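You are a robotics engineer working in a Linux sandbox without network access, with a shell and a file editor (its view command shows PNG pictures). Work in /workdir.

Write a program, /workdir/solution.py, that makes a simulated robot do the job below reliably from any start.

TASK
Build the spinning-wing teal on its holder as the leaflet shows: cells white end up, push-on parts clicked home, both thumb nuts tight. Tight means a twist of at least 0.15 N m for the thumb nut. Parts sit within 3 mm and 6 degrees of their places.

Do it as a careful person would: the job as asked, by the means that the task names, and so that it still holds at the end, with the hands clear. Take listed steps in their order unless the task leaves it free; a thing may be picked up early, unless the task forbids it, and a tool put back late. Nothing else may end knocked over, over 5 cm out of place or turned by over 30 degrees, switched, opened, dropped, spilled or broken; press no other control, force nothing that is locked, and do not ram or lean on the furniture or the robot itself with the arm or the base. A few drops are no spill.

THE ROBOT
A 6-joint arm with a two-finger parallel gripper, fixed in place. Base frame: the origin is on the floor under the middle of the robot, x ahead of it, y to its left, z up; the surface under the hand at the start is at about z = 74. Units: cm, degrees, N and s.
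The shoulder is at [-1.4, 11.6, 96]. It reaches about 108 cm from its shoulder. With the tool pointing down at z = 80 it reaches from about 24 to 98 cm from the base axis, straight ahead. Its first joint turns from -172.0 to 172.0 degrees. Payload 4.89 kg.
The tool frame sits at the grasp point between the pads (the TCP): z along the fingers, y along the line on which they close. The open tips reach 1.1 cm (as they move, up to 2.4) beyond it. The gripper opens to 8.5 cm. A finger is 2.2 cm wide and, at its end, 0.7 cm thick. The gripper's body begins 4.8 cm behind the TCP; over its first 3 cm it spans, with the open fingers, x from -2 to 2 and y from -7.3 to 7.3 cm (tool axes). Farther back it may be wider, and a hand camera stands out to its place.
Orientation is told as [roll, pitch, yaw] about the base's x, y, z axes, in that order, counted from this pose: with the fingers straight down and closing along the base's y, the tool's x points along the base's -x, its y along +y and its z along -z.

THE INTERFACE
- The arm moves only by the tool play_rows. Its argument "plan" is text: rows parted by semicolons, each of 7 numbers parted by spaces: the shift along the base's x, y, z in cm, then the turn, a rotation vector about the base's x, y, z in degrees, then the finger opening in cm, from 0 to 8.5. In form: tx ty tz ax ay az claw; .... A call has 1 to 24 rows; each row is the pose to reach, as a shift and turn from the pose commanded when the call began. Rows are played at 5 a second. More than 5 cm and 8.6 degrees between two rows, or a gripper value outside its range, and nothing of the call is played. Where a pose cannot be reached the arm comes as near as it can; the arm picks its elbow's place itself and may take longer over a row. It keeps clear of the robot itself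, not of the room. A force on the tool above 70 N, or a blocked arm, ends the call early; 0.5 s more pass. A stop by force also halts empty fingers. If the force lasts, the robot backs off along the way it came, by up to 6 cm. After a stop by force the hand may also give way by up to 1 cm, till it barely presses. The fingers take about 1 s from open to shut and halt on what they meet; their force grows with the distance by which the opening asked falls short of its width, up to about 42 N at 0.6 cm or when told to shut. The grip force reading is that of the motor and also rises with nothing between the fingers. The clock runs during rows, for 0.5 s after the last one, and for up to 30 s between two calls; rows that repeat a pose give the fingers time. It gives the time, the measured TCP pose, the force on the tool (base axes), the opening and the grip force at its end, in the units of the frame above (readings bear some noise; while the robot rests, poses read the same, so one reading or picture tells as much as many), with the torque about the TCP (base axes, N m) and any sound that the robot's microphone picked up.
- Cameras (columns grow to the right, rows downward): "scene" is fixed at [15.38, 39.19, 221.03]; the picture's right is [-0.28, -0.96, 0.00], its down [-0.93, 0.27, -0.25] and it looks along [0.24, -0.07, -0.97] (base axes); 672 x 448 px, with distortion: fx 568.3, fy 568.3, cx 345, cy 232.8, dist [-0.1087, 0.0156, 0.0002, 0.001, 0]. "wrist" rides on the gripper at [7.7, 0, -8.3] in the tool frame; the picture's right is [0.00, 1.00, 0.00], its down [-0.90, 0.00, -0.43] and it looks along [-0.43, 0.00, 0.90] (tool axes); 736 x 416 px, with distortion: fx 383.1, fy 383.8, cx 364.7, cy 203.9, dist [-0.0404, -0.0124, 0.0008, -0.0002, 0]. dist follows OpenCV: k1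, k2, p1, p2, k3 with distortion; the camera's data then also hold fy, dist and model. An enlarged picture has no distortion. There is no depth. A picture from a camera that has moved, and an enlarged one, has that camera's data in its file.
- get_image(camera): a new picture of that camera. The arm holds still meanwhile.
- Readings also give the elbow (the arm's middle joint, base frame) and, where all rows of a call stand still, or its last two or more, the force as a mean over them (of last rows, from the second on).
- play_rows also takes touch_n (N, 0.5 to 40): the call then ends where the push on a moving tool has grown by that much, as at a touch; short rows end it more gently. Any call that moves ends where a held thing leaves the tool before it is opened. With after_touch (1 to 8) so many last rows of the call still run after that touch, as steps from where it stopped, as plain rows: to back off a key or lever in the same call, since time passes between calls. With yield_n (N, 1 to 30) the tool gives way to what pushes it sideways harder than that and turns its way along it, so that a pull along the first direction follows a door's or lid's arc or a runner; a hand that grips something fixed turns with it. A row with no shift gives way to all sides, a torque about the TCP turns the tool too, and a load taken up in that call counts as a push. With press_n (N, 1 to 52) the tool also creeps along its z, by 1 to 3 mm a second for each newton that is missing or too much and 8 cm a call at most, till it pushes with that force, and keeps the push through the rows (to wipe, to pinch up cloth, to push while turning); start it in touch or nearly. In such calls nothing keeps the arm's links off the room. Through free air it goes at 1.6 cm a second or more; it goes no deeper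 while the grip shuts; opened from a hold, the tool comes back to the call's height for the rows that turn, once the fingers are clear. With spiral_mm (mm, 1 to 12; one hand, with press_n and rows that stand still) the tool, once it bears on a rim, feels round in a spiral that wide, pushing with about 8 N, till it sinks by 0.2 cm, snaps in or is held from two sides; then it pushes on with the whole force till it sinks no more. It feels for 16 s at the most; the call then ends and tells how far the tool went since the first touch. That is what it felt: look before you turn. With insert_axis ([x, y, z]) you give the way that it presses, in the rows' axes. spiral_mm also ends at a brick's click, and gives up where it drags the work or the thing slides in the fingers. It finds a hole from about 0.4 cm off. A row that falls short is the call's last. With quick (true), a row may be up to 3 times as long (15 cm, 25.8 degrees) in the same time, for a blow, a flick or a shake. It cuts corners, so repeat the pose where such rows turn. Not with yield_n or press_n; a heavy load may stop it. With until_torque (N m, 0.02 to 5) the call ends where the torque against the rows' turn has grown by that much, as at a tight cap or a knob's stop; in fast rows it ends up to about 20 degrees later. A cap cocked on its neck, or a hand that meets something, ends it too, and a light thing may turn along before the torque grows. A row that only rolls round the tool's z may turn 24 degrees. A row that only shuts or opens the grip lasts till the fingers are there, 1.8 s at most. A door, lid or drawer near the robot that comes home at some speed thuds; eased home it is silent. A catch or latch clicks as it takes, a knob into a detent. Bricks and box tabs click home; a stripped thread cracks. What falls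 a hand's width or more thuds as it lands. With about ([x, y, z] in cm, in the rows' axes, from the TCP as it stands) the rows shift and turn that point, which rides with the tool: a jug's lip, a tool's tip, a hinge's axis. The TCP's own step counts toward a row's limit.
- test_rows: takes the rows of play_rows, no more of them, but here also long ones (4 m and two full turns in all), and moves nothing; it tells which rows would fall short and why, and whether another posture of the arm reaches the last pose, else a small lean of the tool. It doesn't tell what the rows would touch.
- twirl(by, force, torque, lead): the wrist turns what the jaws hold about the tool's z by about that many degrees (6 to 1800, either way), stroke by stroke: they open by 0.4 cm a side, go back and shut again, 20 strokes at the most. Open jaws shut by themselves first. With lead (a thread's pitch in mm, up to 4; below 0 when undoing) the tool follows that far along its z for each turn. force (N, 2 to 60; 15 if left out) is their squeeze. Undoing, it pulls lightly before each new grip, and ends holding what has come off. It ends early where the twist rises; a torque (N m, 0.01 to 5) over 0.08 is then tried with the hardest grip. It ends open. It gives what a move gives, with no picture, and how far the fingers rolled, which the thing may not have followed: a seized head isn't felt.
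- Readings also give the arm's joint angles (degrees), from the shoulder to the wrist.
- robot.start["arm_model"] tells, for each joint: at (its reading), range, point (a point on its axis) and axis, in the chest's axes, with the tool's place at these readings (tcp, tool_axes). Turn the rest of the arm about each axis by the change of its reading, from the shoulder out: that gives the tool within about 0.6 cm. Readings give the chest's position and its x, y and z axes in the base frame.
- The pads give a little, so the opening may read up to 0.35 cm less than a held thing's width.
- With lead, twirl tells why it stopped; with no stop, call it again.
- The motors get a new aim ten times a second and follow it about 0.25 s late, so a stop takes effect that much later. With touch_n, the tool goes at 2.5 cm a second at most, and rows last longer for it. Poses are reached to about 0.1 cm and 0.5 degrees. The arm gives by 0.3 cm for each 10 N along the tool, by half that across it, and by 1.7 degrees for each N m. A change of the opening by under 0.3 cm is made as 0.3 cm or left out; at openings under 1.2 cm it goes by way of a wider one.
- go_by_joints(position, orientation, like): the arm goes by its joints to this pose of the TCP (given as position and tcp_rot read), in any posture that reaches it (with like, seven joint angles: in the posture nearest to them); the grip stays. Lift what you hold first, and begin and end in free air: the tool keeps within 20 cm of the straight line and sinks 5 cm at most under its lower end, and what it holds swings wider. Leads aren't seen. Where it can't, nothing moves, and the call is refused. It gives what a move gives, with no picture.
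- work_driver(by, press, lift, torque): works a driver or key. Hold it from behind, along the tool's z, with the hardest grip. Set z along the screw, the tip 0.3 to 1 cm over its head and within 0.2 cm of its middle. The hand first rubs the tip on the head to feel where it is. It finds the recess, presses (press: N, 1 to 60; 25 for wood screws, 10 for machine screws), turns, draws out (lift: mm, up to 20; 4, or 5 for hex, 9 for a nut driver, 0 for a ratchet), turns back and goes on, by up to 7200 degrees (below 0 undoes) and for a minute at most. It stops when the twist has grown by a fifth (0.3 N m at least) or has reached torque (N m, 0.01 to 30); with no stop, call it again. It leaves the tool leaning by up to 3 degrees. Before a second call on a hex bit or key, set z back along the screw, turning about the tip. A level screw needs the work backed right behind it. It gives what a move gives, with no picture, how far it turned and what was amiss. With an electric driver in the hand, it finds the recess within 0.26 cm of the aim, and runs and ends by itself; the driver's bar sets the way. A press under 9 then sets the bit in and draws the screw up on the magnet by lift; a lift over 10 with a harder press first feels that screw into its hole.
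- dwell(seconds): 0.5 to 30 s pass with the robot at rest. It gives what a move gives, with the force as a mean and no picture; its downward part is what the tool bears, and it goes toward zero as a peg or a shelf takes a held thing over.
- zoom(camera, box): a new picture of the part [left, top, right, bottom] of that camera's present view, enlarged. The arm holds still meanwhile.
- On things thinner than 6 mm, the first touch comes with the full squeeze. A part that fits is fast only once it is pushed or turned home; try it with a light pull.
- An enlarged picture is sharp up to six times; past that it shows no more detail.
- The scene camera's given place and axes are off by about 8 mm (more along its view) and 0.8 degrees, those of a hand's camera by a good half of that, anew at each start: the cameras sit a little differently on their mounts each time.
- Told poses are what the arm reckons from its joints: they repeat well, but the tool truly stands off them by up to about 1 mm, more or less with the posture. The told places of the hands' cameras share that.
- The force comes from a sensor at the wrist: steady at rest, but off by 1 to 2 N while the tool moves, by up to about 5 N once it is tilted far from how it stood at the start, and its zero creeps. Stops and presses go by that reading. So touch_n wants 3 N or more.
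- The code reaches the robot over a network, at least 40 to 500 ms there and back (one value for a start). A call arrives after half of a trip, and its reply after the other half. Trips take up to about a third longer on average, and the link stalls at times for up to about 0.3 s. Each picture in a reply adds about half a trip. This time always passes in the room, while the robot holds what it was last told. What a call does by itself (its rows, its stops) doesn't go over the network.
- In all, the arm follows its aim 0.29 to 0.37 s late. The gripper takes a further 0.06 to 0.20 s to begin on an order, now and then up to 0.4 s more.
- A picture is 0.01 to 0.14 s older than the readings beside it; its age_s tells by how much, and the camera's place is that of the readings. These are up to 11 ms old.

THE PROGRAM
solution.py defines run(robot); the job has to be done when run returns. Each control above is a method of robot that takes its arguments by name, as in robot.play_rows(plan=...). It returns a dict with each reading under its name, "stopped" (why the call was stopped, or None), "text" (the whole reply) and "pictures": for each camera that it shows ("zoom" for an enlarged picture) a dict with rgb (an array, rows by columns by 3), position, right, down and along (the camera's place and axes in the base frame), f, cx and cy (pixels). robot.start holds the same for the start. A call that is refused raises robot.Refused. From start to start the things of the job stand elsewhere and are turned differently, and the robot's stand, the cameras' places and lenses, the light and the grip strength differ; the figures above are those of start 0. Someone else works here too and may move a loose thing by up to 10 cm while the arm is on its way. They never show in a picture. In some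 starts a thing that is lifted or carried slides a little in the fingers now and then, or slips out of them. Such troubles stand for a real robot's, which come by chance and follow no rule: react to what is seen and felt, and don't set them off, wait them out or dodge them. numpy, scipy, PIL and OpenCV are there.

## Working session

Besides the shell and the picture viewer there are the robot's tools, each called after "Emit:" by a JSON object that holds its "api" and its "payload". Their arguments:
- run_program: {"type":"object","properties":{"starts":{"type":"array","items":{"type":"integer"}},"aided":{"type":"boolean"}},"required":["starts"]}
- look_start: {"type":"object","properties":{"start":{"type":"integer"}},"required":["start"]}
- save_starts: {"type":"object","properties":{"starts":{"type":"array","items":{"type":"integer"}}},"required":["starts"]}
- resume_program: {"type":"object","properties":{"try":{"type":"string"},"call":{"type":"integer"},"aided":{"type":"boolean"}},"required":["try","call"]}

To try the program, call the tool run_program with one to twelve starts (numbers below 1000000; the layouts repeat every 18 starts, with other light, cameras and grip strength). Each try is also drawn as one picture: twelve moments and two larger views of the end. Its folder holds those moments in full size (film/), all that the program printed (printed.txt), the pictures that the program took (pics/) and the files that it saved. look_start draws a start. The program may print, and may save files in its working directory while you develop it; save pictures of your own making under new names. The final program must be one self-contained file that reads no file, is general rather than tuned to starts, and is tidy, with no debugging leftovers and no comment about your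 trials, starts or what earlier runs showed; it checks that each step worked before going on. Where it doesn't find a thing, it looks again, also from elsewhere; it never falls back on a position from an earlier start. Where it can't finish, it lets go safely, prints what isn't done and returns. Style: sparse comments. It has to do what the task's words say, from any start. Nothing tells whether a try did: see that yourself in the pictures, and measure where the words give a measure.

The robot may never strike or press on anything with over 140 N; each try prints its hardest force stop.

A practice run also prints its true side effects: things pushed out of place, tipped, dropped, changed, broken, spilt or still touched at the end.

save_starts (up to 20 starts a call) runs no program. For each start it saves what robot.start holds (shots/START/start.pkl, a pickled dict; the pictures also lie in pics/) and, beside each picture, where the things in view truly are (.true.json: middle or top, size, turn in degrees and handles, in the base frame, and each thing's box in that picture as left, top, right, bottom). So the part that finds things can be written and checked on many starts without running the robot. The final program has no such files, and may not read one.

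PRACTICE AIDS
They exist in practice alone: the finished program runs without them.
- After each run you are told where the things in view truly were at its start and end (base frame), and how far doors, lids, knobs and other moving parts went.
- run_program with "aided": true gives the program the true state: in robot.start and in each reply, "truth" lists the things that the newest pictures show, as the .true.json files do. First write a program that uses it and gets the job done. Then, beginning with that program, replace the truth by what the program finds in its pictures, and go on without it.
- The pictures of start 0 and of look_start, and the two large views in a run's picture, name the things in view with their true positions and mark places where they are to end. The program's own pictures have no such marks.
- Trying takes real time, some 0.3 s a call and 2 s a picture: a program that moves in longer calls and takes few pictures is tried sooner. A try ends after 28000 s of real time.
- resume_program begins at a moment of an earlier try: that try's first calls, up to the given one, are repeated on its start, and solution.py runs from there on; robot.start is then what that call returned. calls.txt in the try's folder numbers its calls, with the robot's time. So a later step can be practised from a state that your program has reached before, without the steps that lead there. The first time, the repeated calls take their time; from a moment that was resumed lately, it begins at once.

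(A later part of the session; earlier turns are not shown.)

```bash
cd /workdir; cat dev/arm.py dev/kinds.py
```

```text
from parts import *

DOWN = turn('y', 180)
MOUNT = shift(7.7, 0, -8.3) @ turn('y', -25.5) @ turn('z', 90)
WRIST_LIMIT, LINK_RADIUS = 171.0, 6.5
BODY = body_shape()


def between(A, B, t):
    T = twist(np.r_[0, 0, 0, np.radians(rotvec(B @ inv(A))) * t]) @ A
    T[:3, 3] = A[:3, 3] + t * (B[:3, 3] - A[:3, 3])
    return T


def apart(A, B):
    return np.linalg.norm(A[:3, 3] - B[:3, 3]), np.linalg.norm(rotvec(B @ inv(A)))


def raised(T, dz):
    return shift(0, 0, dz) @ T


def tilt(T):
    """How far the tool leans from straight down."""
    return np.degrees(np.arccos(np.clip(-T[2, 2], -1, 1)))


class Arm:
    def __init__(self, robot):
        self.robot, start = robot, robot.start
        model = start['arm_model']
        point, axis = np.array(model['point']), np.array(model['axis'])
        self.base = point[0] @ np.array(start['chest axes']) + start['chest position']
        flat = point - np.outer(point @ axis[1], axis[1])
        self.upper, self.fore = np.linalg.norm(flat[3] - flat[1]), np.linalg.norm(flat[4] - flat[3])
        self.stretch = self.upper + self.fore
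        self.offset = (point[6] - point[0]) @ axis[1]
        self.elbow_link = abs((point[6] - point[5]) @ axis[5])
        self.length = (np.array(model['tcp']) - point[5]) @ axis[6]
        self.mount, self.biases, self.holding, self.clicks, self.pops = MOUNT.copy(), [], 0.0, 0, 0
        self.read(start)
        self.aim, self.claw = self.pose.copy(), min(8.5, self.gap)
        self.lens = start['pictures']['wrist']

    def read(self, reply):
        self.reply = reply
        self.pose = shift(*reply['position'])
        self.pose[:3, :3] = Rotation.from_euler('xyz', reply['tcp_rot'], degrees=True).as_matrix() @ DOWN[:3, :3]
        self.gap, self.force = reply['finger_gap'], np.array(reply['contact_force'])
        self.torque = np.array(reply['ft_torque'])
        self.listen(reply)

    def listen(self, reply):
        """Keeps count of the catches that snap home and of those that pop out again."""
        heard = str(reply.get('heard'))
        self.clicks, self.pops = self.clicks + heard.count('snap'), self.pops + heard.count('pop')
        return reply

    def wrist(self, p, z):
        """For the tool at p, pointing along z: the wrist's centre and the axis of the arm's plane."""
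        centre = p - self.length * z
        x, y = centre[:2] - self.base[:2]
        a = np.arctan2(y, x) - np.arcsin(min(1.0, self.offset / np.hypot(x, y)))
        return centre, np.array([-np.sin(a), np.cos(a), 0])

    def posture(self, T):
        """The span from shoulder to wrist, the last joint's angle and the forearm's end."""
        z, y = T[:3, 2], T[:3, 1]
        centre, normal = self.wrist(T[:3, 3], z)
        end = centre + self.elbow_link * unit(np.cross(normal, z)) - self.offset * normal
        roll = np.degrees(np.arctan2(np.cross(normal, y) @ z, normal @ y))
        return np.linalg.norm(end - self.base), roll, end

    def links(self, T):
        """Points along the upper arm, the forearm and the wrist's joints."""
        (span, _, end), (centre, normal) = self.posture(T), self.wrist(T[:3, 3], T[:3, 2])
        along, out = unit(end - self.base), (self.upper ** 2 - self.fore ** 2 + span ** 2) / (2 * span)
        elbow = self.base + out * along + np.sqrt(max(0.0, self.upper ** 2 - out ** 2)) * np.cross(along, normal)
        side = self.offset * normal
        return np.vstack([np.linspace(self.base, elbow, 10) + side, np.linspace(elbow, end, 12),
                          np.linspace(end, end + side, 5), np.linspace(end + side, centre, 4)])

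    def hits(self, T, gap, others, margin):
        """Whether the hand at T, or the arm that holds it there, comes within margin of the others or the table."""
        if lowest(BODY, T) < TABLE + 0.6 or collides(hand_shape(round(gap, 1)), T, others, margin):
            return True
        links, room = self.links(T), LINK_RADIUS + max(margin, 0.0) + 0.8
        return (collides(BODY, T, others, margin + 0.4) or links[:, 2].min() < TABLE + room
                or any(shape.within(apply(inv(at), links), room) for shape, at in others))

    def beyond(self, T):
        """How far T is out of reach; below 0 if the arm would be folded too tightly there."""
        span = self.posture(T)[0]
        return span - np.clip(span, 14 + tilt(T) / 4.5, self.stretch - 0.8)

    def reaches(self, T):
        _, roll, end = self.posture(T)
        outward = (end - self.base)[:2] @ (T[:2, 3] - self.base[:2]) > 0
        return outward and self.beyond(T) == 0 and abs(roll) < WRIST_LIMIT

    def rolled(self, p, z, roll):
        normal = self.wrist(p, z)[1]
        y = turn(z, roll)[:3, :3] @ unit(normal - (normal @ z) * z)
        T = shift(*p)
        T[:3, :3] = np.column_stack([np.cross(y, z), y, z])
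        return T

    def in_reach(self, T):
        """T, moved towards the base or away from it until it is well within reach."""
        for _ in range(40):
            extra = self.beyond(T)
            if extra == 0:
                break
            T = shift(*-(extra + 0.1 * np.sign(extra)) * unit(T[:2, 3] - self.base[:2])) @ T
        return T

    def play(self, poses, claws=None, **options):
        """Plays the poses as rows; True if they all ran."""
        claws = [self.claw] * len(poses) if claws is None else claws
        while poses:
            n = min(24, len(poses))
            turns = [rotvec(T @ inv(self.aim)) for T in poses[:n]]
            n = next((i for i, v in enumerate(turns) if np.linalg.norm(v) > 170), n)
            rows = [(*(T[:3, 3] - self.aim[:3, 3]), *v, c) for T, v, c in zip(poses[:n], turns, claws)]
            self.read(self.robot.play_rows(plan=';'.join(' '.join(f'{x:.4f}' for x in r) for r in rows), **options))
            self.claw, self.aim = claws[n - 1], poses[n - 1].copy()
            poses, claws = poses[n:], claws[n:]
            short = self.reply['stopped'] or apart(self.aim, self.pose)[0] > 2.0
            if short or 'press_n' in options:
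                self.sync()
            if self.gap < self.holding - 0.55:
                raise Slipped()
            if short:
                return False
        return True

    def sync(self):
        """Takes the measured pose for the commanded one, which a stop or a press leaves unknown."""
        self.aim = self.pose.copy()

    def steps(self, A, B, step, angle=7.0):
        d, a = apart(A, B)
        n = max(1, int(np.ceil(max(d / step, a / angle))))
        return [between(A, B, (i + 1) / n) for i in range(n)]

    def line(self, T, step=2.0, rest=1, **options):
        return self.play(self.steps(self.aim, T, step) + [T] * rest, **options)

    def roll(self, angle, wait=0, **options):
        turns = np.linspace(0, angle, int(abs(angle) / 20.5) + 2)[1:]
        return self.play([self.aim] * wait + [self.aim @ turn('z', a) for a in turns], **options)

    def route(self, T, height):
        """Up, round the base with the last joint kept in its range, and down to T."""
        A, B = (self.in_reach(raised(E, max(0.0, height - E[2, 3]))) for E in (self.aim, T))
        ra, rb = A[:3, 3] - self.base, B[:3, 3] - self.base
        a, b = (np.array([np.hypot(*r[:2]), heading(r), r[2], self.posture(E)[1], *E[:3, 2]]) for r, E in ((ra, A), (rb, B)))
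        n = int(max(apart(A, B)[0] / 3, abs(b[3] - a[3]) / 6, apart(A, B)[1] / 6)) + 1
        path = [self.aim, A]
        for v in np.linspace(a, b, n + 1)[1:]:
            p = self.base + apply(turn('z', v[1]), [v[0], 0, v[2]])
            path.append(self.in_reach(self.rolled(p, unit(v[4:]), v[3])))
        return path + [T]

    def follow(self, path, claw=None, step=4.0):
        if claw is not None:
            self.claw = claw
        poses = [E for A, B in zip(path, path[1:]) if max(apart(A, B)) > 1e-3 for E in self.steps(A, B, step, 8.3)]
        if not self.play(poses + [path[-1]] * 2):
            raise Stopped('the arm was stopped on its way: ' + str(self.reply['stopped']))

    def jaws(self, claw):
        self.play([self.aim] * 3, [float(np.clip(claw, 0, 8.5))] * 3)

    def look(self, points=None, most=4.0):
        """A picture from the hand's camera, enlarged round these points."""
        size = np.array(self.lens['rgb'].shape[1::-1], float)
        low, high = np.zeros(2), size
        if points is not None:
            Q = apply(inv(self.pose @ self.mount), points)
            uv = self.lens['f'] * Q[:, :2] / np.maximum(Q[:, 2:], 1.0) + [self.lens['cx'], self.lens['cy']]
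            uv = np.clip(uv, 0, size)
            span = size * np.clip(((np.ptp(uv, axis=0) + 24) / size).max(), 1 / most, 1)
            low = np.clip((uv.min(0) + uv.max(0) - span) / 2, 0, size - span)
            high = low + span
        pic = self.listen(self.robot.zoom(camera='wrist', box=[int(round(x)) for x in (*low, *high)]))['pictures']['zoom']
        told = shift(*pic['position'])
        told[:3, :3] = Rotation.from_matrix(np.column_stack([pic['right'], pic['down'], pic['along']])).as_matrix()
        tool = told @ inv(MOUNT)
        if len(self.biases) < 10:
            self.biases.append(tool[:3, 3] - self.pose[:3, 3])
        tool[:3, 3] -= np.median(self.biases, axis=0)
        return View(pic, tool, self.mount, [(hand_shape(self.gap), tool)])

    def facing(self, target, distance, yaw, lean):
        """The tool pose that puts the camera this far from target, its view leaning from the vertical."""
        T = turn('z', yaw) @ turn('y', 25.5 - lean) @ DOWN
        camera = T @ MOUNT
        T[:3, 3] = np.asarray(target) - distance * camera[:3, 2] - camera[:3, 3]
        return T
from see import *

# A hold is a place to pinch a part: the point between the pads, the line on which they close,
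# the width there, the room to leave on each side, and how far the tips may go past the point.
Hold = namedtuple('Hold', 'point across width room depths')
Grip = namedtuple('Grip', 'tool width room cost')
X, Y = np.eye(3)[:2]
UPRIGHT, OVER = shift(), turn('x', 180)
ON_X, ON_Y = [turn('y', 90), turn('y', -90)], [turn('x', 90), turn('x', -90)]
ON_BEAK = [turn('x', roll) @ turn('y', 26) for roll in (10, -10)]
FLAT, LEANING = (1.5, 1.5, 0.07, 0.3, 0.3, 20), (1.5, 1.5, 0.15, 4, 4, 20)
SNUG, LOOSE = (0.3, 0.05, 0.05, 1, 4, 1), (0.3, 0.15, 0.15, 4, 5, 4)


class Kind:
    """What is known of one kind of part.

    marks and spot: the colours that show it up, and their patches' radius. rests: the ways it can lie, of which
    the first `usual` are looked for first. alike: turns that leave it the same. twin: a turn that only a close
    look tells. lean: how far the tool may lean when it puts the part in. slack and play: how far off it may be
    on the table and in the fingers."""

    def __init__(self, name, shape, marks, spot, rests, holds=(), usual=1, alike=(), twin=None, lean=0, slack=FLAT,
                 play=SNUG):
        self.name, self.shape, self.marks, self.spot, self.rests, self.holds = name, shape, marks.split(), spot, rests, holds
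        self.usual, self.alike, self.lean, self.slack = rests[:usual], [UPRIGHT, *alike], lean, slack
        self.round, self.twin, self.play = len(alike) > 4, twin, np.array(play)
        self.looks = [r for r in rests if twin is None or r is not OVER]

    def grip(self, hold, angle, flip, depth, side=0.0):
        """The tool's pose in the part's frame; at angle 0 it comes from above."""
        y = -np.array(hold.across) * flip
        z = apply(turn(hold.across, angle), -UP if abs(y[2]) < 0.5 else -X)
        tool = shift(*hold.point)
        tool[:3, :3] = np.column_stack([np.cross(y, z), y, z])
        cost = 8 * abs(side) + 12 * (hold.depths[0] - depth) + 25 * self.holds.index(hold)
        return Grip(tool @ shift(side, 0, depth - tip_reach(hold.width)), hold.width, hold.room, cost)

    @cached_property
    def grips(self):
        return [self.grip(hold, angle, flip, depth, side) for hold in self.holds for angle in range(0, 360, 9)
                for flip in (1, -1) for depth in hold.depths for side in (0, 0.6, -0.6)]

    @cached_property
    def final_grips(self):
        hold = self.holds[0]
        return [self.grip(hold, angle, flip, hold.depths[0] - 0.011 * abs(angle))
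                for angle in range(-self.lean, self.lean + 1, 5) for flip in (1, -1)]


ROUND = [turn('z', a) for a in range(15, 360, 15)]
HALF = [turn('z', 180)]
KINDS = {k.name: k for k in (
    Kind('holder', holder_shape(), 'olive', 4.0, [UPRIGHT]),
    Kind('wing', wing_shape(), 'green', 1.6, [shift(0, 0, 1.23), turn('y', -2.2)],
         [Hold((-1.4, 0, 0), (0, 1, 0), 1.6, 0.5, (0.55,))]),
    Kind('belly', belly_shape(), 'dark', 4.0, [UPRIGHT], [Hold((1.4, 0, 1.9), (0, 1, 0), 3.5, 0.25, (0.36,))], lean=20),
    Kind('back', back_shape(), 'brown', 5.0, [UPRIGHT], [Hold((-0.3, 0, 5.7), (0, 1, 0), 2.22, 0.7, (0.62,))], lean=30),
    Kind('motor', motor_shape(), 'red', 1.5, [UPRIGHT, *ON_X],
         [Hold((0, 0, 3.8), (0, 1, 0), 2.8, 0.6, (0.6, 0.35)), Hold((0.83, 0, 3.3), (1, 0, 0), 4.46, 0.6, (0.8, 0.5))],
         lean=10),
    Kind('head', head_shape(), 'rust', 2.0, [*ON_Y, UPRIGHT, *ON_BEAK],
         [Hold((0.87, 0, 3.4), (0, 1, 0), 3.35, 0.7, (0.9,)), Hold((2.15, 0, 2.9), (1, 0, 0), 7.75, 0.37, (1.0, 0.6)),
          Hold((0.7, 0, 2.64), (0, 0, 1), 5.28, 0.6, (1.0, 0.6))],
         usual=2, slack=LEANING, play=LOOSE),
    Kind('receiver', receiver_shape(), 'orange', 1.6, [ON_X[0], UPRIGHT, ON_Y[0], OVER],
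         [Hold((0, 0, 3.6), (0, 1, 0), 2.8, 0.6, (0.9, 0.45, 0.25)), Hold((0, 0, 3.4), (1, 0, 0), 1.2, 0.6, (0.9, 0.45)),
          Hold((0, 0, 1.0), (0, 1, 0), 2.8, 0.6, (0.9, 0.45, 0.25)), Hold((0, 0, 2.3), (0, 0, 1), 4.6, 0.6, (0.4, 0.25))],
         alike=HALF, twin=shift(0, 0, 4.6) @ OVER),
    Kind('bridge', bridge_shape(), 'yellow', 2.0, [UPRIGHT, OVER, *ON_X],
         [Hold((0, 0, 0.6), (0, 1, 0), 6.19, 0.5, (0.42, 0.25)), Hold((0, 0, 0.6), (1, 0, 0), 3.6, 0.6, (0.42, 0.25))],
         alike=HALF, twin=shift(0, 0, 1.11) @ OVER),
    Kind('cell', cell_shape(), 'white blue', 0.9, [UPRIGHT, ON_X[0], OVER],
         [Hold((0, 0, 2.85), (0, 1, 0), 1.65, 0.5, (0.6, 0.35)), Hold((0, 0, 1.7), (0, 1, 0), 1.62, 0.5, (0.9, 0.45))],
         alike=ROUND),
    Kind('tail', tail_shape(), 'dark', 1.8, [UPRIGHT, *ON_Y],
         [Hold((-2.2, 0, 0.55), (0, 1, 0), 2.61, 0.5, (0.25,)), Hold((-2.45, 0, 0.55), (1, 0, 0), 6.7, 0.6, (0.35, 0.2))]),
    Kind('nut', nut_shape(), 'black', 1.3, [UPRIGHT, OVER, ON_X[0]],
         [Hold((0, 0, 0.96), (0, 1, 0), 2.4, 0.5, (0.5, 0.3))], alike=ROUND),
)}
```

```bash
cd /workdir; cat dev/see.py dev/parts.py
```

```text
from parts import *

# Ranges of lightness, red to green and blue to green, as log ratios to the table's own colour.
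COLOURS = {
    'table': ((-0.5, 0.15), (-0.04, 0.04), (-0.09, 0.03)),
    'pale': ((-0.4, 0.8), (-0.16, 0.07), (0.06, 0.3)),
    'paper': ((-0.9, 0.4), (-0.06, 0.09), (0.045, 0.25)),
    'white': ((-0.2, 0.9), (-0.18, 0.06), (0.055, 0.36)),
    'blue': ((-2.4, -0.4), (-1.2, -0.12), (0.28, 1.2)),
    'black': ((-2.8, -0.75), (-0.1, 0.12), (-0.3, 0.26)),
    'dark': ((-2.8, -0.55), (-0.1, 0.18), (-0.45, 0.26)),
    'brown': ((-1.5, -0.35), (0.01, 0.17), (-0.3, 0.1)),
    'rust': ((-1.7, -0.55), (0.38, 0.8), (-0.95, -0.12)),
    'red': ((-1.1, -0.05), (0.6, 1.4), (-0.6, 0.2)),
    'orange': ((-0.9, 0.1), (0.3, 0.66), (-1.5, -0.18)),
    'yellow': ((-1.1, 0.2), (0.0, 0.26), (-1.8, -0.38)),
    'green': ((-0.8, 0.0), (-1.2, -0.33), (-0.35, 0.05)),
    'olive': ((-1.9, -0.35), (-0.36, -0.09), (-0.6, 0.02)),
}
ROUGH, FINE = (0.7, 0.45, 0.3, 0.2, 0.12), (0.2, 0.12, 0.08, 0.05, 0.05)
Item = namedtuple('Item', 'shape pose slack carried', defaults=[False])


def first(pair):
    return pair[0]


def radians(slack):
    return np.r_[slack[:3], np.radians(slack[3:])]


def measure(view, shape, pose, reach):
    """Edge points, how far (cm) the picture's edges lie from them, the way that tells, and how clear they are."""
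    step = np.clip(0.8 * reach, 0.1, 0.3) * (1.6 if np.ptp(shape.vertices, axis=0).max() > 12 else 1)
    P, uv, normal, weight, scale, _ = view.outline(shape, pose, step)
    if len(P) == 0:
        return P, weight, P, weight, weight, reach
    reach = max(reach, 1.8 / np.median(scale))
    offset, strength = view.edges_near(uv, normal, reach * np.median(scale))
    W, C = apply(pose, P), view.camera
    depth = (W - C[:3, 3]) @ C[:3, 2]
    way = np.column_stack([normal, -((uv - view.centre) * normal).sum(1) / view.f]) @ C[:3, :3].T
    return W, offset * depth / view.f, way, weight, np.clip((strength - 0.012) / 0.04, 0, 1), reach


def adjust(items, views, reaches, mount_slack=None):
    """Moves the items, and the camera's mount if it has slack, till their edges lie on those in the views.

    A slack tells how far a pose may be off, in cm and degrees, in base axes or, for carried items, tool axes.
    Returns the poses, the share of each item's edges that was found, and the mount."""
    slack = np.concatenate([radians(i.slack) for i in items] + [radians(mount_slack or [1e-4] * 6)])
    pivots = [shift(*apply(i.pose, i.shape.middle)) for i in items]
    x, mount = np.zeros(len(slack)), views[0].mount
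    poses, scores = [i.pose for i in items], []
    for reach in reaches:
        rows, scores = [], []
        for n, (item, pose) in enumerate(zip(items, poses)):
            found = total = 0.0
            for view in views:
                frame = view.tool if item.carried else np.eye(4)
                W, d, way, weight, clear, width = measure(view, item.shape, frame @ pose, reach)
                J, C = np.zeros((len(W), len(x))), view.camera
                a, b = way @ frame[:3, :3], way @ C[:3, :3]
                lever = apply(inv(frame), W) - apply(pose, item.shape.middle)
                J[:, 6 * n:6 * n + 6] = np.hstack([a, np.cross(lever, a)])
                J[:, -6:] = -np.hstack([b, np.cross(apply(inv(C), W), b)])
                trust = weight * clear * 25 / (25 + weight.sum()) / (width / 3) ** 2
                rows.append((J, d, trust, np.full(len(d), width / 2.5)))
                found, total = found + weight @ (clear * (abs(d) < 0.6 * width)), total + weight.sum()
            scores.append(found / (total + 3))
        J, d, trust, width = (np.concatenate(c) for c in zip(*rows))
        step = np.zeros(len(x))
        for soft in (2.0, 1.4, 1.0, 1.0):
            w = trust / (1 + ((d - J @ step) / (soft * width)) ** 2) ** 2
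            step = np.linalg.solve(J.T @ (w[:, None] * J) + np.diag(slack ** -2), J.T @ (w * d) - x / slack ** 2)
        x += step
        poses = [c @ twist(x[6 * n:6 * n + 6]) @ inv(c) @ i.pose for n, (i, c) in enumerate(zip(items, pivots))]
        for view in views if mount_slack else []:
            view.mount = mount @ twist(x[-6:])
    return poses, scores, views[0].mount


def fit(shape, pose, views, slack, reaches=FINE, carried=False):
    poses, scores, _ = adjust([Item(shape, pose, slack, carried)], views, reaches)
    return poses[0], scores[0]


def scan(shape, pose, view, spans, carried=False):
    """The pose, on a grid of these spans (cm, degrees) round the given one, that best meets the view's edges."""
    frame = view.tool if carried else np.eye(4)
    P, uv, normal, weight, scale, _ = view.outline(shape, frame @ pose, 0.2)
    if len(P) < 10:
        return pose
    keep = np.random.default_rng(0).choice(len(P), 220, p=weight / weight.sum())
    middle = apply(pose, shape.middle)
    P, normal, spans = apply(pose, P[keep]) - middle, normal[keep] @ [1, 1j], radians(spans)
    sizes = spans * np.repeat([1, np.linalg.norm(P, axis=1).mean()], 3)
    grain = max(0.02, 0.8 / np.median(scale), (np.prod(2 * sizes[sizes > 0]) / 6000) ** (1 / (sizes > 0).sum()))
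    grid = np.stack(np.meshgrid(*[np.linspace(-s, s, 2 * int(k / grain + 0.5) + 1) * (k > grain / 2)
                                  for s, k in zip(spans, sizes)]), -1).reshape(-1, 6)
    moved = P @ Rotation.from_rotvec(grid[:, 3:]).as_matrix().transpose(0, 2, 1) + grid[:, None, :3] + middle
    met = view.at(view.grain(0.35 * grain * np.median(scale)), apply(frame, moved)) @ np.conj(normal) ** 2
    return shift(*middle) @ twist(grid[met.real.argmax()]) @ shift(*-middle) @ pose


def fill(canvas, uv, value):
    corners = cv2.convexHull(np.round(np.clip(uv, -4000, 4000) * 8).astype(np.int32))
    cv2.fillConvexPoly(canvas, corners, value, shift=3)


def likelier(shape, pose, other, view):
    """Near 1 if the corners of an orange part's outline are cut as at pose, and near -1 if as at the other pose."""
    ways = ring(0, 0, 0, 1, 120)[:, :2]
    A, B = (view.project(apply(T, shape.vertices)) for T in (pose, other))
    mask, rim = np.zeros(view.rgb.shape[:2], np.uint8), np.ones((15, 15), np.uint8)
    fill(mask, A, 1)
    warm, inner, outer = view.tone[..., 0] / view.tone[..., 2], cv2.erode(mask, rim) > 0, cv2.dilate(mask, rim) > 0
    if not inner.any():
        return 0.0
    level = (np.percentile(warm[inner], 10) + np.median(warm[outer & (mask == 0)])) / 2
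    seen, a, b = ((P @ ways.T).max(0, initial=-1e4) for P in (np.argwhere(outer & (warm > level))[:, ::-1], A, B))
    corner = A[(A @ ways.T).argmax(0)] - A.mean(0)
    terms = np.column_stack([(a - b) / 2, np.ones(len(a)), ways, ways * corner[:, :1], ways * corner[:, 1:]])
    return np.linalg.lstsq(terms, seen - (a + b) / 2, rcond=None)[0][0]


class Colours:
    """Where each colour shows in a wide view, less what the hand and known things cover."""

    def __init__(self, view, middle):
        self.view, self.free, self.maps = view, np.ones(view.rgb.shape[:2], np.float32), {}
        self.cover(*view.blockers[0], 5)
        x = np.log(cv2.GaussianBlur(view.rgb.astype(np.float32), (0, 0), 0.8) + 12)
        x = np.dstack([x.mean(2), x[..., 0] - x[..., 1], x[..., 2] - x[..., 1]])
        v, u = (k.ravel() for k in np.mgrid[2:view.size[1]:6, 2:view.size[0]:6])
        away = np.linalg.norm((view.on_plane(np.column_stack([u, v]), TABLE)[:, :2] - middle) / [1, 2.4], axis=1)
        away[self.free[v, u] == 0] = np.inf
        table = x[v, u][away <= max(19.0, np.percentile(away, 15))]
        table = table[table[:, 0] > np.median(table[:, 0]) - 0.2]
        self.logs = x - np.median(table, axis=0)

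    def __getitem__(self, paint):
        if paint not in self.maps:
            low, high = np.array(COLOURS[paint], np.float32).T
            outside = np.maximum(low - self.logs, self.logs - high) / np.float32([0.15, 0.03, 0.03])
            self.maps[paint] = np.clip(1 - outside, 0, 1).prod(2) * self.free
        return self.maps[paint]

    def cover(self, shape, pose, margin=1):
        mask = np.zeros(self.free.shape, np.uint8)
        for solid in shape.solids:
            fill(mask, self.view.project(apply(pose, solid.points)), 1)
        self.free[cv2.dilate(mask, np.ones((2 * margin + 1,) * 2, np.uint8)) > 0] = 0
        self.maps = {paint: shows * self.free for paint, shows in self.maps.items()}

    def scale(self, p):
        return self.view.f / np.linalg.norm(p - self.view.camera[:3, 3])

    def spots(self, paint, radius, count):
        """The pixels where a patch of this paint and about this radius stands out most."""
        r = radius * self.scale(self.view.on_plane(self.view.centre, TABLE))
        shows = self[paint]
        level = cv2.GaussianBlur(shows, (0, 0), 0.6 * r) - 0.8 * cv2.blur(shows, (int(4 * r),) * 2)
        v, u = np.nonzero((level == cv2.dilate(level, np.ones((int(2 * r) + 1,) * 2, np.uint8))) & (level > 0.12))
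        return np.column_stack([u, v])[np.argsort(-level[v, u])[:count]]

    def match(self, shape, pose, reach):
        """Slides the shape's painted likeness over the view; the best score, and the pose that gives it."""
        view, eye = self.view, apply(inv(pose), self.view.camera[:3, 3])
        layers = [(s.points, s.paint) for s in sorted(shape.solids, key=lambda s: -np.linalg.norm(s.middle - eye))]
        layers += [(pts, paint) for pts, paint, normal in shape.patches if (eye - pts[0]) @ normal > 0]
        layers = [(view.project(apply(pose, pts)), paint) for pts, paint in layers]
        painted = np.vstack([uv for uv, paint in layers if paint])
        middle = apply(pose, shape.middle)
        scale = self.scale(middle)
        rim, reach = int(0.5 * scale) + 2, int(reach * scale) + 1
        low, high = np.floor(painted.min(0)).astype(int) - rim, np.ceil(painted.max(0)).astype(int) + rim
        if (high - low).max() > 1200:
            return 0.0, pose
        names, labels = [None] + shape.paints, np.zeros((high - low)[::-1], np.uint8)
        for uv, paint in layers:
            fill(labels, uv - low, names.index(paint) + 1)
        around = (cv2.dilate(np.uint8(labels > 1), np.ones((2 * rim - 1,) * 2, np.uint8)) > 0) & (labels == 0)

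        def mean(image, mask):
            window = cv2.warpAffine(image, np.float32([[1, 0, reach - low[0]], [0, 1, reach - low[1]]]),
                                    tuple(int(k) for k in high - low + 2 * reach), flags=cv2.INTER_NEAREST)
            return cv2.matchTemplate(window, np.float32(mask), cv2.TM_CCORR) / max(mask.sum(), 1)

        areas = np.array([(labels == k + 2).sum() for k in range(len(shape.paints))])
        level = sum(w * mean(self[paint], labels == k + 2)
                    for k, (paint, w) in enumerate(zip(shape.paints, areas ** 0.5 / max(1, (areas ** 0.5).sum()))))
        level = level - 0.6 * mean(self[shape.paints[areas.argmax()]], around)
        _, score, _, at = cv2.minMaxLoc(level)
        return score, shift(*view.on_plane(view.project(middle) + at - reach, middle[2]) - middle) @ pose


def resting(shape, attitude, x=0.0, y=0.0):
    """The pose of the shape on the table, turned and lifted by attitude, with its middle over x, y."""
    middle, low = apply(attitude, shape.middle), (shape.vertices @ attitude[2, :3]).min()
    return shift(x - middle[0], y - middle[1], TABLE - low) @ attitude


def spun(shape, pose, yaw):
    about = shift(*apply(pose, shape.middle))
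    return about @ turn('z', yaw) @ inv(about) @ pose


def candidates(kind, colours, rests):
    """Likely poses of this kind of part in one view, with their scores."""
    shape, out = kind.shape, []
    for paint, uv in [(paint, uv) for paint in kind.marks for uv in colours.spots(paint, kind.spot, 5)]:
        marks = [s.middle for s in shape.solids if s.paint == paint] + [p[0].mean(0) for p in shape.patches if p[1] == paint]
        for rest in rests:
            tried = []
            for yaw in [0] if kind.round and abs(rest[2, 2]) > 0.9 else range(0, 360, 15):
                pose = resting(shape, turn('z', yaw) @ rest)
                mark = apply(pose, np.mean(marks, axis=0))
                pose = shift(*colours.view.on_plane(uv, mark[2]) - mark) @ pose
                tried.append(colours.match(shape, pose, 0.7 * kind.spot + 0.6))
            out.append(max(tried, key=first))
    return [t for t in out if t[0] > 0.3]


def search(kind, colours, rests, together=False):
    """A score from 0 to 1 for the best pose of this kind of part in one view or all together, and that pose."""
    shape, best = kind.shape, (0.0, None)
    found = sorted(((*t, c) for c in colours for t in candidates(kind, c, rests)), key=first, reverse=True)
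    for rough, start, c in found[:4 + 2 * len(rests)]:
        for end in (0, 180) if rough > 0.8 * best[0] else ():
            score, pose = c.match(shape, spun(shape, start, end), 1.5)
            if score > 0.75 * rough:
                span = 0.3 * kind.spot + 0.3
                pose = scan(shape, pose, c.view, (span, span, 0, 0, 0, 14))
                judges = colours if together else [c]
                pose, edges = fit(shape, pose, [j.view for j in judges], kind.slack, ROUGH[2 - together:])
                score = max(0.0, np.mean([j.match(shape, pose, 0.1)[0] for j in judges]))
                best = max(best, (score ** 0.35 * edges ** 0.65, pose), key=first)
    return best


def find_leaflet(colours, holder):
    """The pose of the leaflet's foot, where paper meets table somewhere behind the holder."""
    sheet = [(0.36 * z, y, z) for y in np.linspace(-20.5, 20.5, 22) for z in (0.3, 0.9)]
    sheet += [(0.36 * z, y, z) for y in (-20.5, 20.5) for z in range(2, 8)]
    beside = [(x, y, 0) for y in np.linspace(-20.5, 20.5, 22) for x in (-0.5, -1.1)]
    beside += [(0.36 * z, y, z) for y in (-23, 23) for z in range(2, 8)]
    grid = np.stack(np.meshgrid(np.arange(10, 32, 0.5), np.arange(-20, 20, 1.0), 0), -1).reshape(-1, 3) + holder[:3, 3]
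    best = (0.0, None)
    for yaw in range(-16, 17, 2):
        P = apply(turn('z', yaw), sheet + beside) + grid[:, None]
        shows = sum(c.view.at(c['paper'] - 0.5 * c.free, P) for c in colours)
        level = np.clip(shows, -0.5, 0.5) @ np.repeat([1, -1], len(sheet)) / len(sheet)
        best = max(best, (level.max(), shift(*grid[level.argmax()]) @ turn('z', yaw)), key=first)
    return best
from geo import *

HULL = (5.53, 5.76, 6.09, 5.93, 5.516, 5.5, 5.678, 5.79, 5.715)


def holder_shape():
    s = Shape().solid(box(-7.5, 7.5, -4, 4, 0, 0.35), 'olive', floor=0.2)
    s.solid(box(-4.46, 5.38, -2.11, 2.11, 3.42, 4), 'olive')
    s.solid(box(0.8, 3.2, -1.2, 1.2, 0.4, 3.4), edges=False)
    for x, y, z in rect(-6.495, 6.495, -3, 3, 0.55):
        s.line(ring(x, y, z, 0.41))
    s.solid(np.vstack([box(1.2, 2.8, -0.8, 0.8, 4, 4.67), rect(1.372, 2.628, -0.628, 0.628, 4.96)]), crease=25, floor=4.1)
    return s.line(ring(-3, 0, 4.9, 0.255)).patch(rect(1.3, 2.7, -0.7, 0.7, 4.96), 'pale')


def belly_shape():
    s, rim = Shape(), hull_line(HULL, 3.98)
    for a, b in ((2, 16), (18, 47), (49, 63)):
        s.line(rim[a:b], closed=False)
    for g in (1, -1):
        for line in ([(5.38, 0), (5.38, 1.79), (3.59, 3.585), (2.24, 3.585), (2.24, 5.4)],
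                     [(-8.59, 0), (-8.59, 1.79), (-6.8, 3.585), (0.55, 3.585), (0.55, 5.4)],
                     [(-9.02, 0), (-9.02, 1.36), (-13.1, 1.36)]):
            s.line(np.array([(x, g * y, 3.98) for x, y in line]), closed=False)
        for wall in ([(-9, 1.3), (-6.8, 3.6), (0.5, 3.6), (0.5, 5.5), (-9, 4.3)],
                     [(2.25, 3.6), (3.6, 3.6), (7, 0.2), (7, 5.2), (2.25, 5.5)],
                     [(-9, 1.4), (-9, 4.3), (-13.2, 1.4)]):
            s.solid(np.array([(x, g * y, z) for x, y in wall for z in (0.5, 3.98)]), edges=False)
        s.solid(lathe(-5.9, g * 2.5, (1.4, 0.3), (5.3, 0.3), (5.6, 0.155)), crease=50, floor=2)
    s.solid(box(5.4, 12.5, -3.5, 3.5, 0.5, 3.98), edges=False).solid(box(-9, -8.6, -2, 2, 0.5, 3.98), edges=False)
    s.solid(np.vstack([hull_line(HULL, 1.38, n=24) * [0.85, 0.85, 1], hull_line(HULL, 0, n=24) * [0.5, 0.5, 1]]), edges=False)
    for x, foot, top in ((6.6, 4, 8.87), (-10, 3.05, 7.69)):
        s.solid(lathe(x, 0, (foot, 0.27), (top - 0.15, 0.27), (top, 0.195)), crease=30, floor=foot + 0.1)
    for x0, x1, y, z in ((-0.23, 4.57, 1.49, 2.25), (-2.77, -1.39, 1.53, 2.2)):
        s.line(rect(x0, x1, -y, y, z)).line(rect(x0 - 0.26, x1 + 0.26, -y - 0.26, y + 0.26, z))
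    for x in (-4.8, -7):
        s.line(ring(x, 0, 2.98, 0.886)).line(ring(x, 0, 2.98, 1.1))
    cavity = mirrored([(5.38, 1.79), (3.59, 3.585), (-6.8, 3.585), (-8.59, 1.79)], 3.98)
    return s.patch(rim, 'pale').patch(cavity, 'dark').patch(rect(-13.2, -9, -1.36, 1.36, 3.98), None)


def back_shape():
    rim = hull_line(HULL, 0)[:31:-1]
    height = CubicSpline([-13.7, -12, -9, -5, 0, 5, 9, 12, 13.3], [0.8, 2.83, 4.18, 4.81, 4.96, 4.77, 4.05, 2.69, 1.02])

    def arc(x, top):
        h = float(height(x))
        a = np.linspace(0, np.arcsin(min(1, top / h) ** 1.2), 9)
        y, z = np.interp(x, rim[:, 0], rim[:, 1]) * np.cos(a) ** (1 / 1.2), h * np.sin(a) ** (1 / 1.2)
        return np.column_stack([np.full(18, x), np.r_[y, -y[::-1]], np.r_[z, z[::-1]]])

    s = Shape()
    for xs, top in (((-13.5, -13, -12.3, -11.3, -10, -8.5), 2.4), ((-8.5, -7, -5, -2.5, 0, 2.5, 5), 9),
                    ((5, 6.8, 8.5), 3.59), ((8.5, 10, 11.3, 12.3, 12.9), 1.78)):
        s.solid(np.vstack([arc(x, top) for x in xs]), 'brown', crease=40)
    for x in (5.98, 6.8):
        band = arc(x, 3.59)
        s.line(band[:9], unit((0, 1, 0.6)), closed=False).line(band[9:], unit((0, -1, 0.6)), closed=False)
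    s.line(ring(6.6, 0, 3.59, 0.35)).line(ring(-10, 0, 2.4, 0.35))
    s.solid(np.vstack([box(9.9, 10.88, -0.49, 0.49, 1.8, 3.02), rect(9.98, 10.8, -0.41, 0.41, 3.14)]), crease=25, floor=1.9)
    ends, middle = [(3.16, 0.84), (-5.11, 0.76)], [(2.4, 1.11), (-3.14, 1.11)]
    return s.solid(np.vstack([mirrored(ends + middle, 4.3), mirrored(ends, 4.62), mirrored(middle, 6.2)]),
                   'brown', crease=25, floor=4.4)


def motor_shape():
    s = Shape().solid(box(-1.49, 3.1, -1.39, 1.39, 0, 1.3), 'dark').solid(box(-1.4, 1.4, -1.4, 1.4, 1.3, 4.4, 0.2), 'red')
    s.solid(lathe(2.25, 0, (1.3, 0.81), (3.86, 0.81), (3.98, 0.7)), floor=1.4).patch(ring(2.25, 0, 3.98, 0.7), 'pale')
    for g in (1, -1):
        axle = shift(0, 0, 2.61) @ turn('x', -90 * g)
        s.solid(apply(axle, lathe(0, 0, (1.4, 0.395), (4.31, 0.395))))
        s.solid(apply(axle, lathe(0, 0, (4.31, 0.686), (6.19, 0.686))), 'yellow')
        s.line(apply(axle, ring(0, 0, 6.19, 0.294)), (0, g, 0))
    return s


def receiver_shape():
    foot = mirrored([(0.49, 1.24), (0.44, 1.29), (-0.44, 1.29), (-0.49, 1.24)], 0)
    return Shape().solid(np.vstack([foot, box(-0.6, 0.6, -1.4, 1.4, 0.17, 4.6, 0.05)[:16], rect(-0.55, 0.55, -1.35, 1.35, 4.6)]),
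                         'orange')


def cell_shape():
    s = Shape().solid(lathe(0, 0, (0, 0.81), (2.42, 0.81)), 'blue').solid(lathe(0, 0, (2.42, 0.828), (3.28, 0.828)), 'white')
    return s.solid(lathe(0, 0, (3.28, 0.3), (3.43, 0.3)), 'white', floor=3.3)


def bridge_shape():
    half = [(1.8, 1.2), (0.7, 3.095), (-0.7, 3.095), (-1.8, 1.2)]
    s = Shape().solid(np.vstack([mirrored(half, 0), mirrored(half, 1.11)]), 'yellow', crease=20)
    for y in (2.5, -2.5):
        s.line(ring(0, y, 1.11, 0.336)).line(ring(0, y, 0, 0.336), -UP)
    return s


def tail_shape():
    half = [(0.9, 1.305), (-4.42, 1.305), (-5.41, 0.87), (-5.8, 0.3)]
    s = Shape().solid(np.vstack([mirrored(half, 0), mirrored(half, 0.9)]), 'dark')
    return s.line(ring(0, 0, 0.9, 0.348)).line(ring(0, 0, 0, 0.348), -UP)


def nut_shape():
    s = Shape().solid(lathe(0, 0, (0.41, 1.21), (1.51, 1.21)), 'black').solid(lathe(0, 0, (0, 0.7), (0.41, 0.7)), 'black')
    return s.line(ring(0, 0, 1.51, 0.33)).line(ring(0, 0, 0, 0.33), -UP)


def head_shape():
    ball = lathe(0, 0, *[(np.sin(a), np.cos(a)) for a in np.radians(np.linspace(-82, 82, 14))])[:, [0, 2, 1]]
    s = Shape().solid(ball * [2.6, 1.73, 1.89] + [0.87, 0, 3.39], 'rust')
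    s.solid(np.vstack([ring(0, 0, 0, 1.595, 24), ring(0.35, 0, 3, 1.43, 24)]), 'rust')
    s.solid(np.array([(x, g * y, z) for x, y, top in ((2.8, 0.71, 3.68), (5.52, 0.64, 2.8), (6.03, 0.55, 2.65))
                      for g in (1, -1) for z in (2.33, top)]), 'dark')
    for g in (1, -1):
        s.solid(ball[::3] * 0.28 + [1.77, g * 1.43, 3.9], crease=60)
    return s.line(rect(-0.55, 0.55, -0.55, 0.55, 0), -UP)


def wing_shape():
    s = Shape().solid(box(-4, 0, -0.8, 0.8, -0.8, 0.7, 0.2), 'black')
    s.solid(apply(turn('y', 90), lathe(0, 0, (0, 0.255), (1.2, 0.255), (1.5, 0.12))))
    half = [(-2.62, 1.19), (-5.5, 3.4), (-11, 3.8), (-15.5, 2.39), (-17.17, 0)]
    s.solid(np.vstack([mirrored(half, 0.11), mirrored(half, -0.13)]), 'brown')
    green = rect(-10.51, -6, -1.41, 1.41, 0.17)
    return s.line(green).patch(green, 'green')


def leaflet_shape():
    return Shape().solid(np.vstack([rect(-0.7, 20, -22, 22, 0), rect(8.7, 10.6, -22, 22, 27)]))


def tip_reach(gap):
    """How far the finger tips stand beyond the TCP at this opening."""
    return np.sqrt(5.715 ** 2 - (gap / 2 - 0.6) ** 2) - 3.295


@lru_cache(maxsize=64)
def hand_shape(gap):
    s, tip, inner = Shape(), tip_reach(gap) + 0.04, gap / 2 + 0.012
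    side = [(1.095, tip - 3.74)] + [(0.61 + 0.485 * np.cos(a), tip - 0.485 + 0.485 * np.sin(a))
                                    for a in np.linspace(0, np.pi / 2, 5)]
    for g in (1, -1):
        s.solid(np.array([(m * x, g * (inner + t), z) for x, z in side for m in (1, -1) for t in (0, 0.66)]))
        s.solid(box(-0.7, 0.7, g * (inner + 0.6), g * (inner + 1.55), tip - 4, tip - 0.7), edges=False)
        s.solid(np.vstack([rect(-1.4, 1.4, g * inner, g * (inner + 2), tip - 3.7),
                           rect(-1.4, 1.4, g * (inner + 2), g * (inner + 3.6), tip - 4.6),
                           rect(-2, 2, g * 0.6, g * 7.3, -7.5)]), edges=False)
    return s


def body_shape():
    """The gripper behind its fingers, the camera and the wrist."""
    s = Shape().solid(box(-2, 2, -7.3, 7.3, -9.5, -4.8)).solid(lathe(0, 0, (-7.5, 3.9), (-15, 4.2), (-30, 5.5)))
    side = [(6.5, -8.8), (8.9, -7.6), (10, -10), (7.7, -11.2), (3, -15), (3, -13)]
    return s.solid(np.array([(x, y, z) for x, z in side for y in (-4.7, 4.7)]))
```

```bash
cd /workdir; cat dev/n.sh dev/l.sh dev/sum.py dev/devlog.py dev/build.py dev/ed.py dev/m.sh; ls runs | tail -15; for r in runs/03[0-3]_*; do grep -H -E "^(.* )?press" $r/printed.txt 2>/dev/null| cut -c1-200; done | head -40
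```

```text
d=/workdir/runs/$1; grep -v ' spot \| CP \| spun ' $d/notes.txt | sed 's/stopped in row.*//' | cut -c1-${2:-150}
grep -E "^($2) " /workdir/runs/$1/log.txt | sed 's/stopped=stopped in row \([0-9]*\): \(.\{12\}\).*time_s/STOP\1 \2 t/; s/ stopped =.*//; s/insert_axis=[^]]*\]//; s/play_rows plan=//; s/ft_torqu/T/; s/contact_/F/; s/grip_for=[0-9.]*//; s/position/p/;s/tcp_rot/r/; s/time_s/t/; s/finger_g/g/; s/, / /g; s/ rows last/:/' | cut -c1-230
"""summary of runs: python3 dev/sum.py 033"""
import sys,glob,re
for d in sorted(glob.glob(f'/workdir/runs/{sys.argv[1]}_*')):
    L=open(d+'/notes.txt',errors='ignore').read().split('\n'); cur=''; ev=[]
    for l in L:
        m=re.match(r'\d+ held (.*?) [\d.]+ <',l)
        if m: cur=m.group(1).split()[-1][:4] if 'shell' not in m.group(1) else m.group(1)[:4]
        n=l.split(' ')[0]
        if 'SLIPPED' in l: ev.append(n+':slip '+re.search('SLIPPED (.*?) <',l).group(1))
        elif re.search('STOPPED|TROUBLE|EXC|room for',l): ev.append(l[:70])
        elif ' spiral ' in l: ev.append(n+':spiral '+cur)
        elif ' press ' in l and cur!='tail': ev.append(n+':press '+cur)
        elif ' clicks ' in l: ev.append(l.split(' ',1)[1])
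        m=re.match(r'\d+ (placed|locate|inspect|held) (.*?) ([\d.]+) [<N]',l)
        if m and float(m.group(3))<0.55: ev.append(f'{n}:{m.group(1)} {m.group(2)} {m.group(3)}')
    log=open(d+'/log.txt',errors='ignore').read()
    for w in ('pop','crack','out of r','leant'):
        if w in log: ev.append(w+'x%d'%log.count(w))
    print(d.split('_')[-1],'touch',sum(' touch ' in l for l in L),'tight',sum(' tight ' in l for l in L),'|','; '.join(dict.fromkeys(ev)))
import pickle, os, numpy as np, cv2, traceback
from scipy.spatial.transform import Rotation
L=None
SKIP=('text','pictures','truth','elbow','chest position','chest axes',"joints allow a turn about the tool's z of",'joint angles')
class Logged:
    def __init__(s, robot, n=0):
        s._r=robot; s.Refused=robot.Refused; s.start=robot.start; s.n=n; s.texts={}; s._f=open('log.txt','w'); s.notes=open('notes.txt','w'); s.k=0
    def __getattr__(s,name):
        def f(**k):
            r=getattr(s._r,name)(**k); s.n+=1; s.texts[s.n]=r.get('text')
            a={x:(y if x!='plan' else '%d rows last %s'%(y.count(';')+1,' '.join('%g'%round(float(v),2) for v in y.split(';')[-1].split()))) for x,y in k.items()}
            extra={x:y for x,y in r.items() if x not in SKIP and 'times;' not in x and y is not None}
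            print(s.n,name,*[f'{x}={y}' for x,y in a.items()],'->',' '.join(f'{x[:8]}={y}' for x,y in extra.items()),file=s._f,flush=True)
            return r
        return f
def show(x):
    if isinstance(x,np.ndarray) and x.shape==(4,4):
        return '<%s|%s>'%(' '.join('%.2f'%v for v in x[:3,3]),' '.join('%.1f'%v for v in Rotation.from_matrix(x[:3,:3]).as_rotvec(degrees=True)))
    if isinstance(x,np.ndarray): return '['+' '.join('%.2f'%v for v in x.ravel())+']'
    if isinstance(x,(float,np.floating)): return '%.2f'%x
    return str(x)[:90]
def note(*a,view=None,items=()):
    t=' '.join(map(show,a))
    if L is None: print(t); return
    if view is not None:
        L.k+=1; t+=' #%d'%L.k
        im=(255*(view.rgb[:,:,::-1]/255.)**0.75).astype(np.uint8).copy()
        for sh,T in items:
            for p in view.outline(sh,T,0.1)[1]: im[int(round(p[1])),int(round(p[0]))]=(255,0,255)
        cv2.putText(im,'%d %s %s'%(L.k,a[0],show(a[1])),(4,16),0,0.55,(0,255,255),1); cv2.imwrite('o%d.jpg'%L.k,im,[1,93])
        from kinds import KINDS
        names={id(k.shape):n for n,k in KINDS.items()}
        pickle.dump(dict(rgb=view.rgb,f=view.f,cx=view.centre[0],cy=view.centre[1],tool=view.tool,mount=view.mount,gap=L.job.arm.gap,
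            blockers=[(names[id(s)],T) for s,T in view.blockers if id(s) in names],items=[(names.get(id(s)),T) for s,T in items]),open('v%d.pkl'%L.k,'wb'))
    print(L.n,t,file=L.notes,flush=True); print('#',t,file=L._f,flush=True)
def checkpoint(job,name):
    if L is None: return
    arm={k:v for k,v in job.arm.__dict__.items() if k not in('robot','reply')}
    P=lambda p:{k:v for k,v in p.__dict__.items() if k not in('kind','shape','seat')}
    rest={k:v for k,v in job.__dict__.items() if k not in('arm','parts','holder','held')}
    pickle.dump(dict(arm=arm,parts=[P(p) for p in job.parts],holder=P(job.holder),held=job.parts.index(job.held) if job.held else None,rest=rest,n=L.n),open('cp%d.pkl'%L.n,'wb'))
    print(L.n,'== CP',name,file=L.notes,flush=True)
def session(robot,Job,go):
    """runs go(job); a start that is a resumed one loads /workdir/dev/resume.txt's checkpoint"""
    global L
    resumed=robot.start['time_s']>0.5
    if resumed:
        cp=pickle.load(open(open('/workdir/dev/resume.txt').read().strip(),'rb')); L=Logged(robot,cp['n'])
        L.start=pickle.load(open('/workdir/shots/0/start.pkl','rb')); job=Job(L)
        job.arm.__dict__.update(cp['arm']); job.__dict__.update(cp['rest']); job.holder.__dict__.update(cp['holder']); job.arm.reply=robot.start
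        for p,d in zip(job.parts,cp['parts']): p.__dict__.update({k:v for k,v in d.items() if k!='name'})
        job.held=None if cp['held'] is None else job.parts[cp['held']]
    else: L=Logged(robot); job=Job(L)
    L.job=job
    try: go(job)
    except Exception as e:
        note('EXC',repr(e)); print(traceback.format_exc()[-700:])
    finally: pickle.dump(L.texts,open('texts.pkl','wb'))
import re,sys
out=['"""Builds the spinning-wing teal on its holder.\n\nParts are found by colour and measured by fitting their edges in the pictures of the hand\'s camera. Poses are 4 x 4\nmatrices in cm. A part\'s seat is its pose in the frame of the belly shell, whose x points to the beak.\n"""']
for n,m in enumerate('geo parts see kinds arm plan bench job'.split()):
    L=[]
    for l in open(f'/workdir/dev/{m}.py').read().split('\n'):
        if l.endswith('# dev') or re.match(r'from (geo|parts|see|kinds|arm|plan|bench|job) import',l): continue
        if l.endswith('  # dedent'): l=l[4:-10]
        L.append(l)
    out.append('\n'.join(L).strip('\n'))
s=out[0]+'\n'+'\n\n\n'.join(out[1:])+'\n'
open(sys.argv[1] if len(sys.argv)>1 else '/workdir/solution.py','w').write(s)
compile(s,'solution','exec'); print(len(s.split('\n')),'lines')
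def edit(f,*pairs):
    f='/workdir/dev/'+f; s=open(f).read()
    for a,b in zip(pairs[::2],pairs[1::2]):
        assert a in s,(f,a)
        s=s.replace(a,b)
    open(f,'w').write(s)
def between(f,a,b,new):
    f='/workdir/dev/'+f; s=open(f).read(); i=s.index(a); j=s.index(b,i) if b else len(s)
    open(f,'w').write(s[:i]+new+s[j:])
export OMP_NUM_THREADS=1; cd /workdir/dev; (python3 mock.py $@ 0 1 2 3 4 5 6 7 8 > /tmp/m1.txt 2>&1 & python3 mock.py $@ 9 10 11 12 13 14 15 16 17 > /tmp/m2.txt 2>&1; wait); cat /tmp/m1.txt /tmp/m2.txt
030_start52
031_start18
032_start49
033_start37
033_start38
033_start39
033_start40
033_start41
033_start42
033_start44
033_start46
033_start48
033_start51
033_start53
033_start67
```

```bash
cd /workdir; python3 dev/sum.py 033 | cut -c1-220 | head -90
```

```text
start37 touch 15 tight 6 | 74:locate receiver 0.53; 479:slip left wing; clicks 7 0 0
start38 touch 13 tight 6 | 28:slip wing motor; 81:slip wing motor; 120:slip receiver; 159:spiral rece; 520:spiral head; 531:press head; 533:placed head 0.38; 533 TROUBLE the head is not home
start39 touch 16 tight 6 | 83:spiral bell; 136:slip receiver; 373:slip rear thumb nut; 410:slip rear thumb nut; 429:spiral nut; 520:slip head; 536:held head 0.35; 569:slip right wing; 586:held right wing 0.37; clicks 7 0
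start40 touch 8 tight 0 | 223:press back; 225 TROUBLE the back shell is not home
start41 touch 16 tight 9 | 59:locate receiver 0.53; 211:slip front thumb nut; 493:slip left wing; 509:held left wing 0.50; clicks 7 0 0
start42 touch 16 tight 6 | clicks 7 0 0
start44 touch 17 tight 6 | 220:slip front thumb nut; clicks 7 0 0
start46 touch 14 tight 7 | 107:locate receiver 0.52; 241:slip front thumb nut; 444:slip head; clicks 7 0 0
start48 touch 16 tight 6 | 120:spiral rece; clicks 7 0 0
start51 touch 16 tight 6 | clicks 7 0 0
start53 touch 0 tight 0 | 32:slip receiver; 44 TROUBLE there is no way to take the receiver
start67 touch 16 tight 14 | 24:locate head 0.45; 78:locate receiver 0.53; 377 TROUBLE the front thumb nut is not home
```

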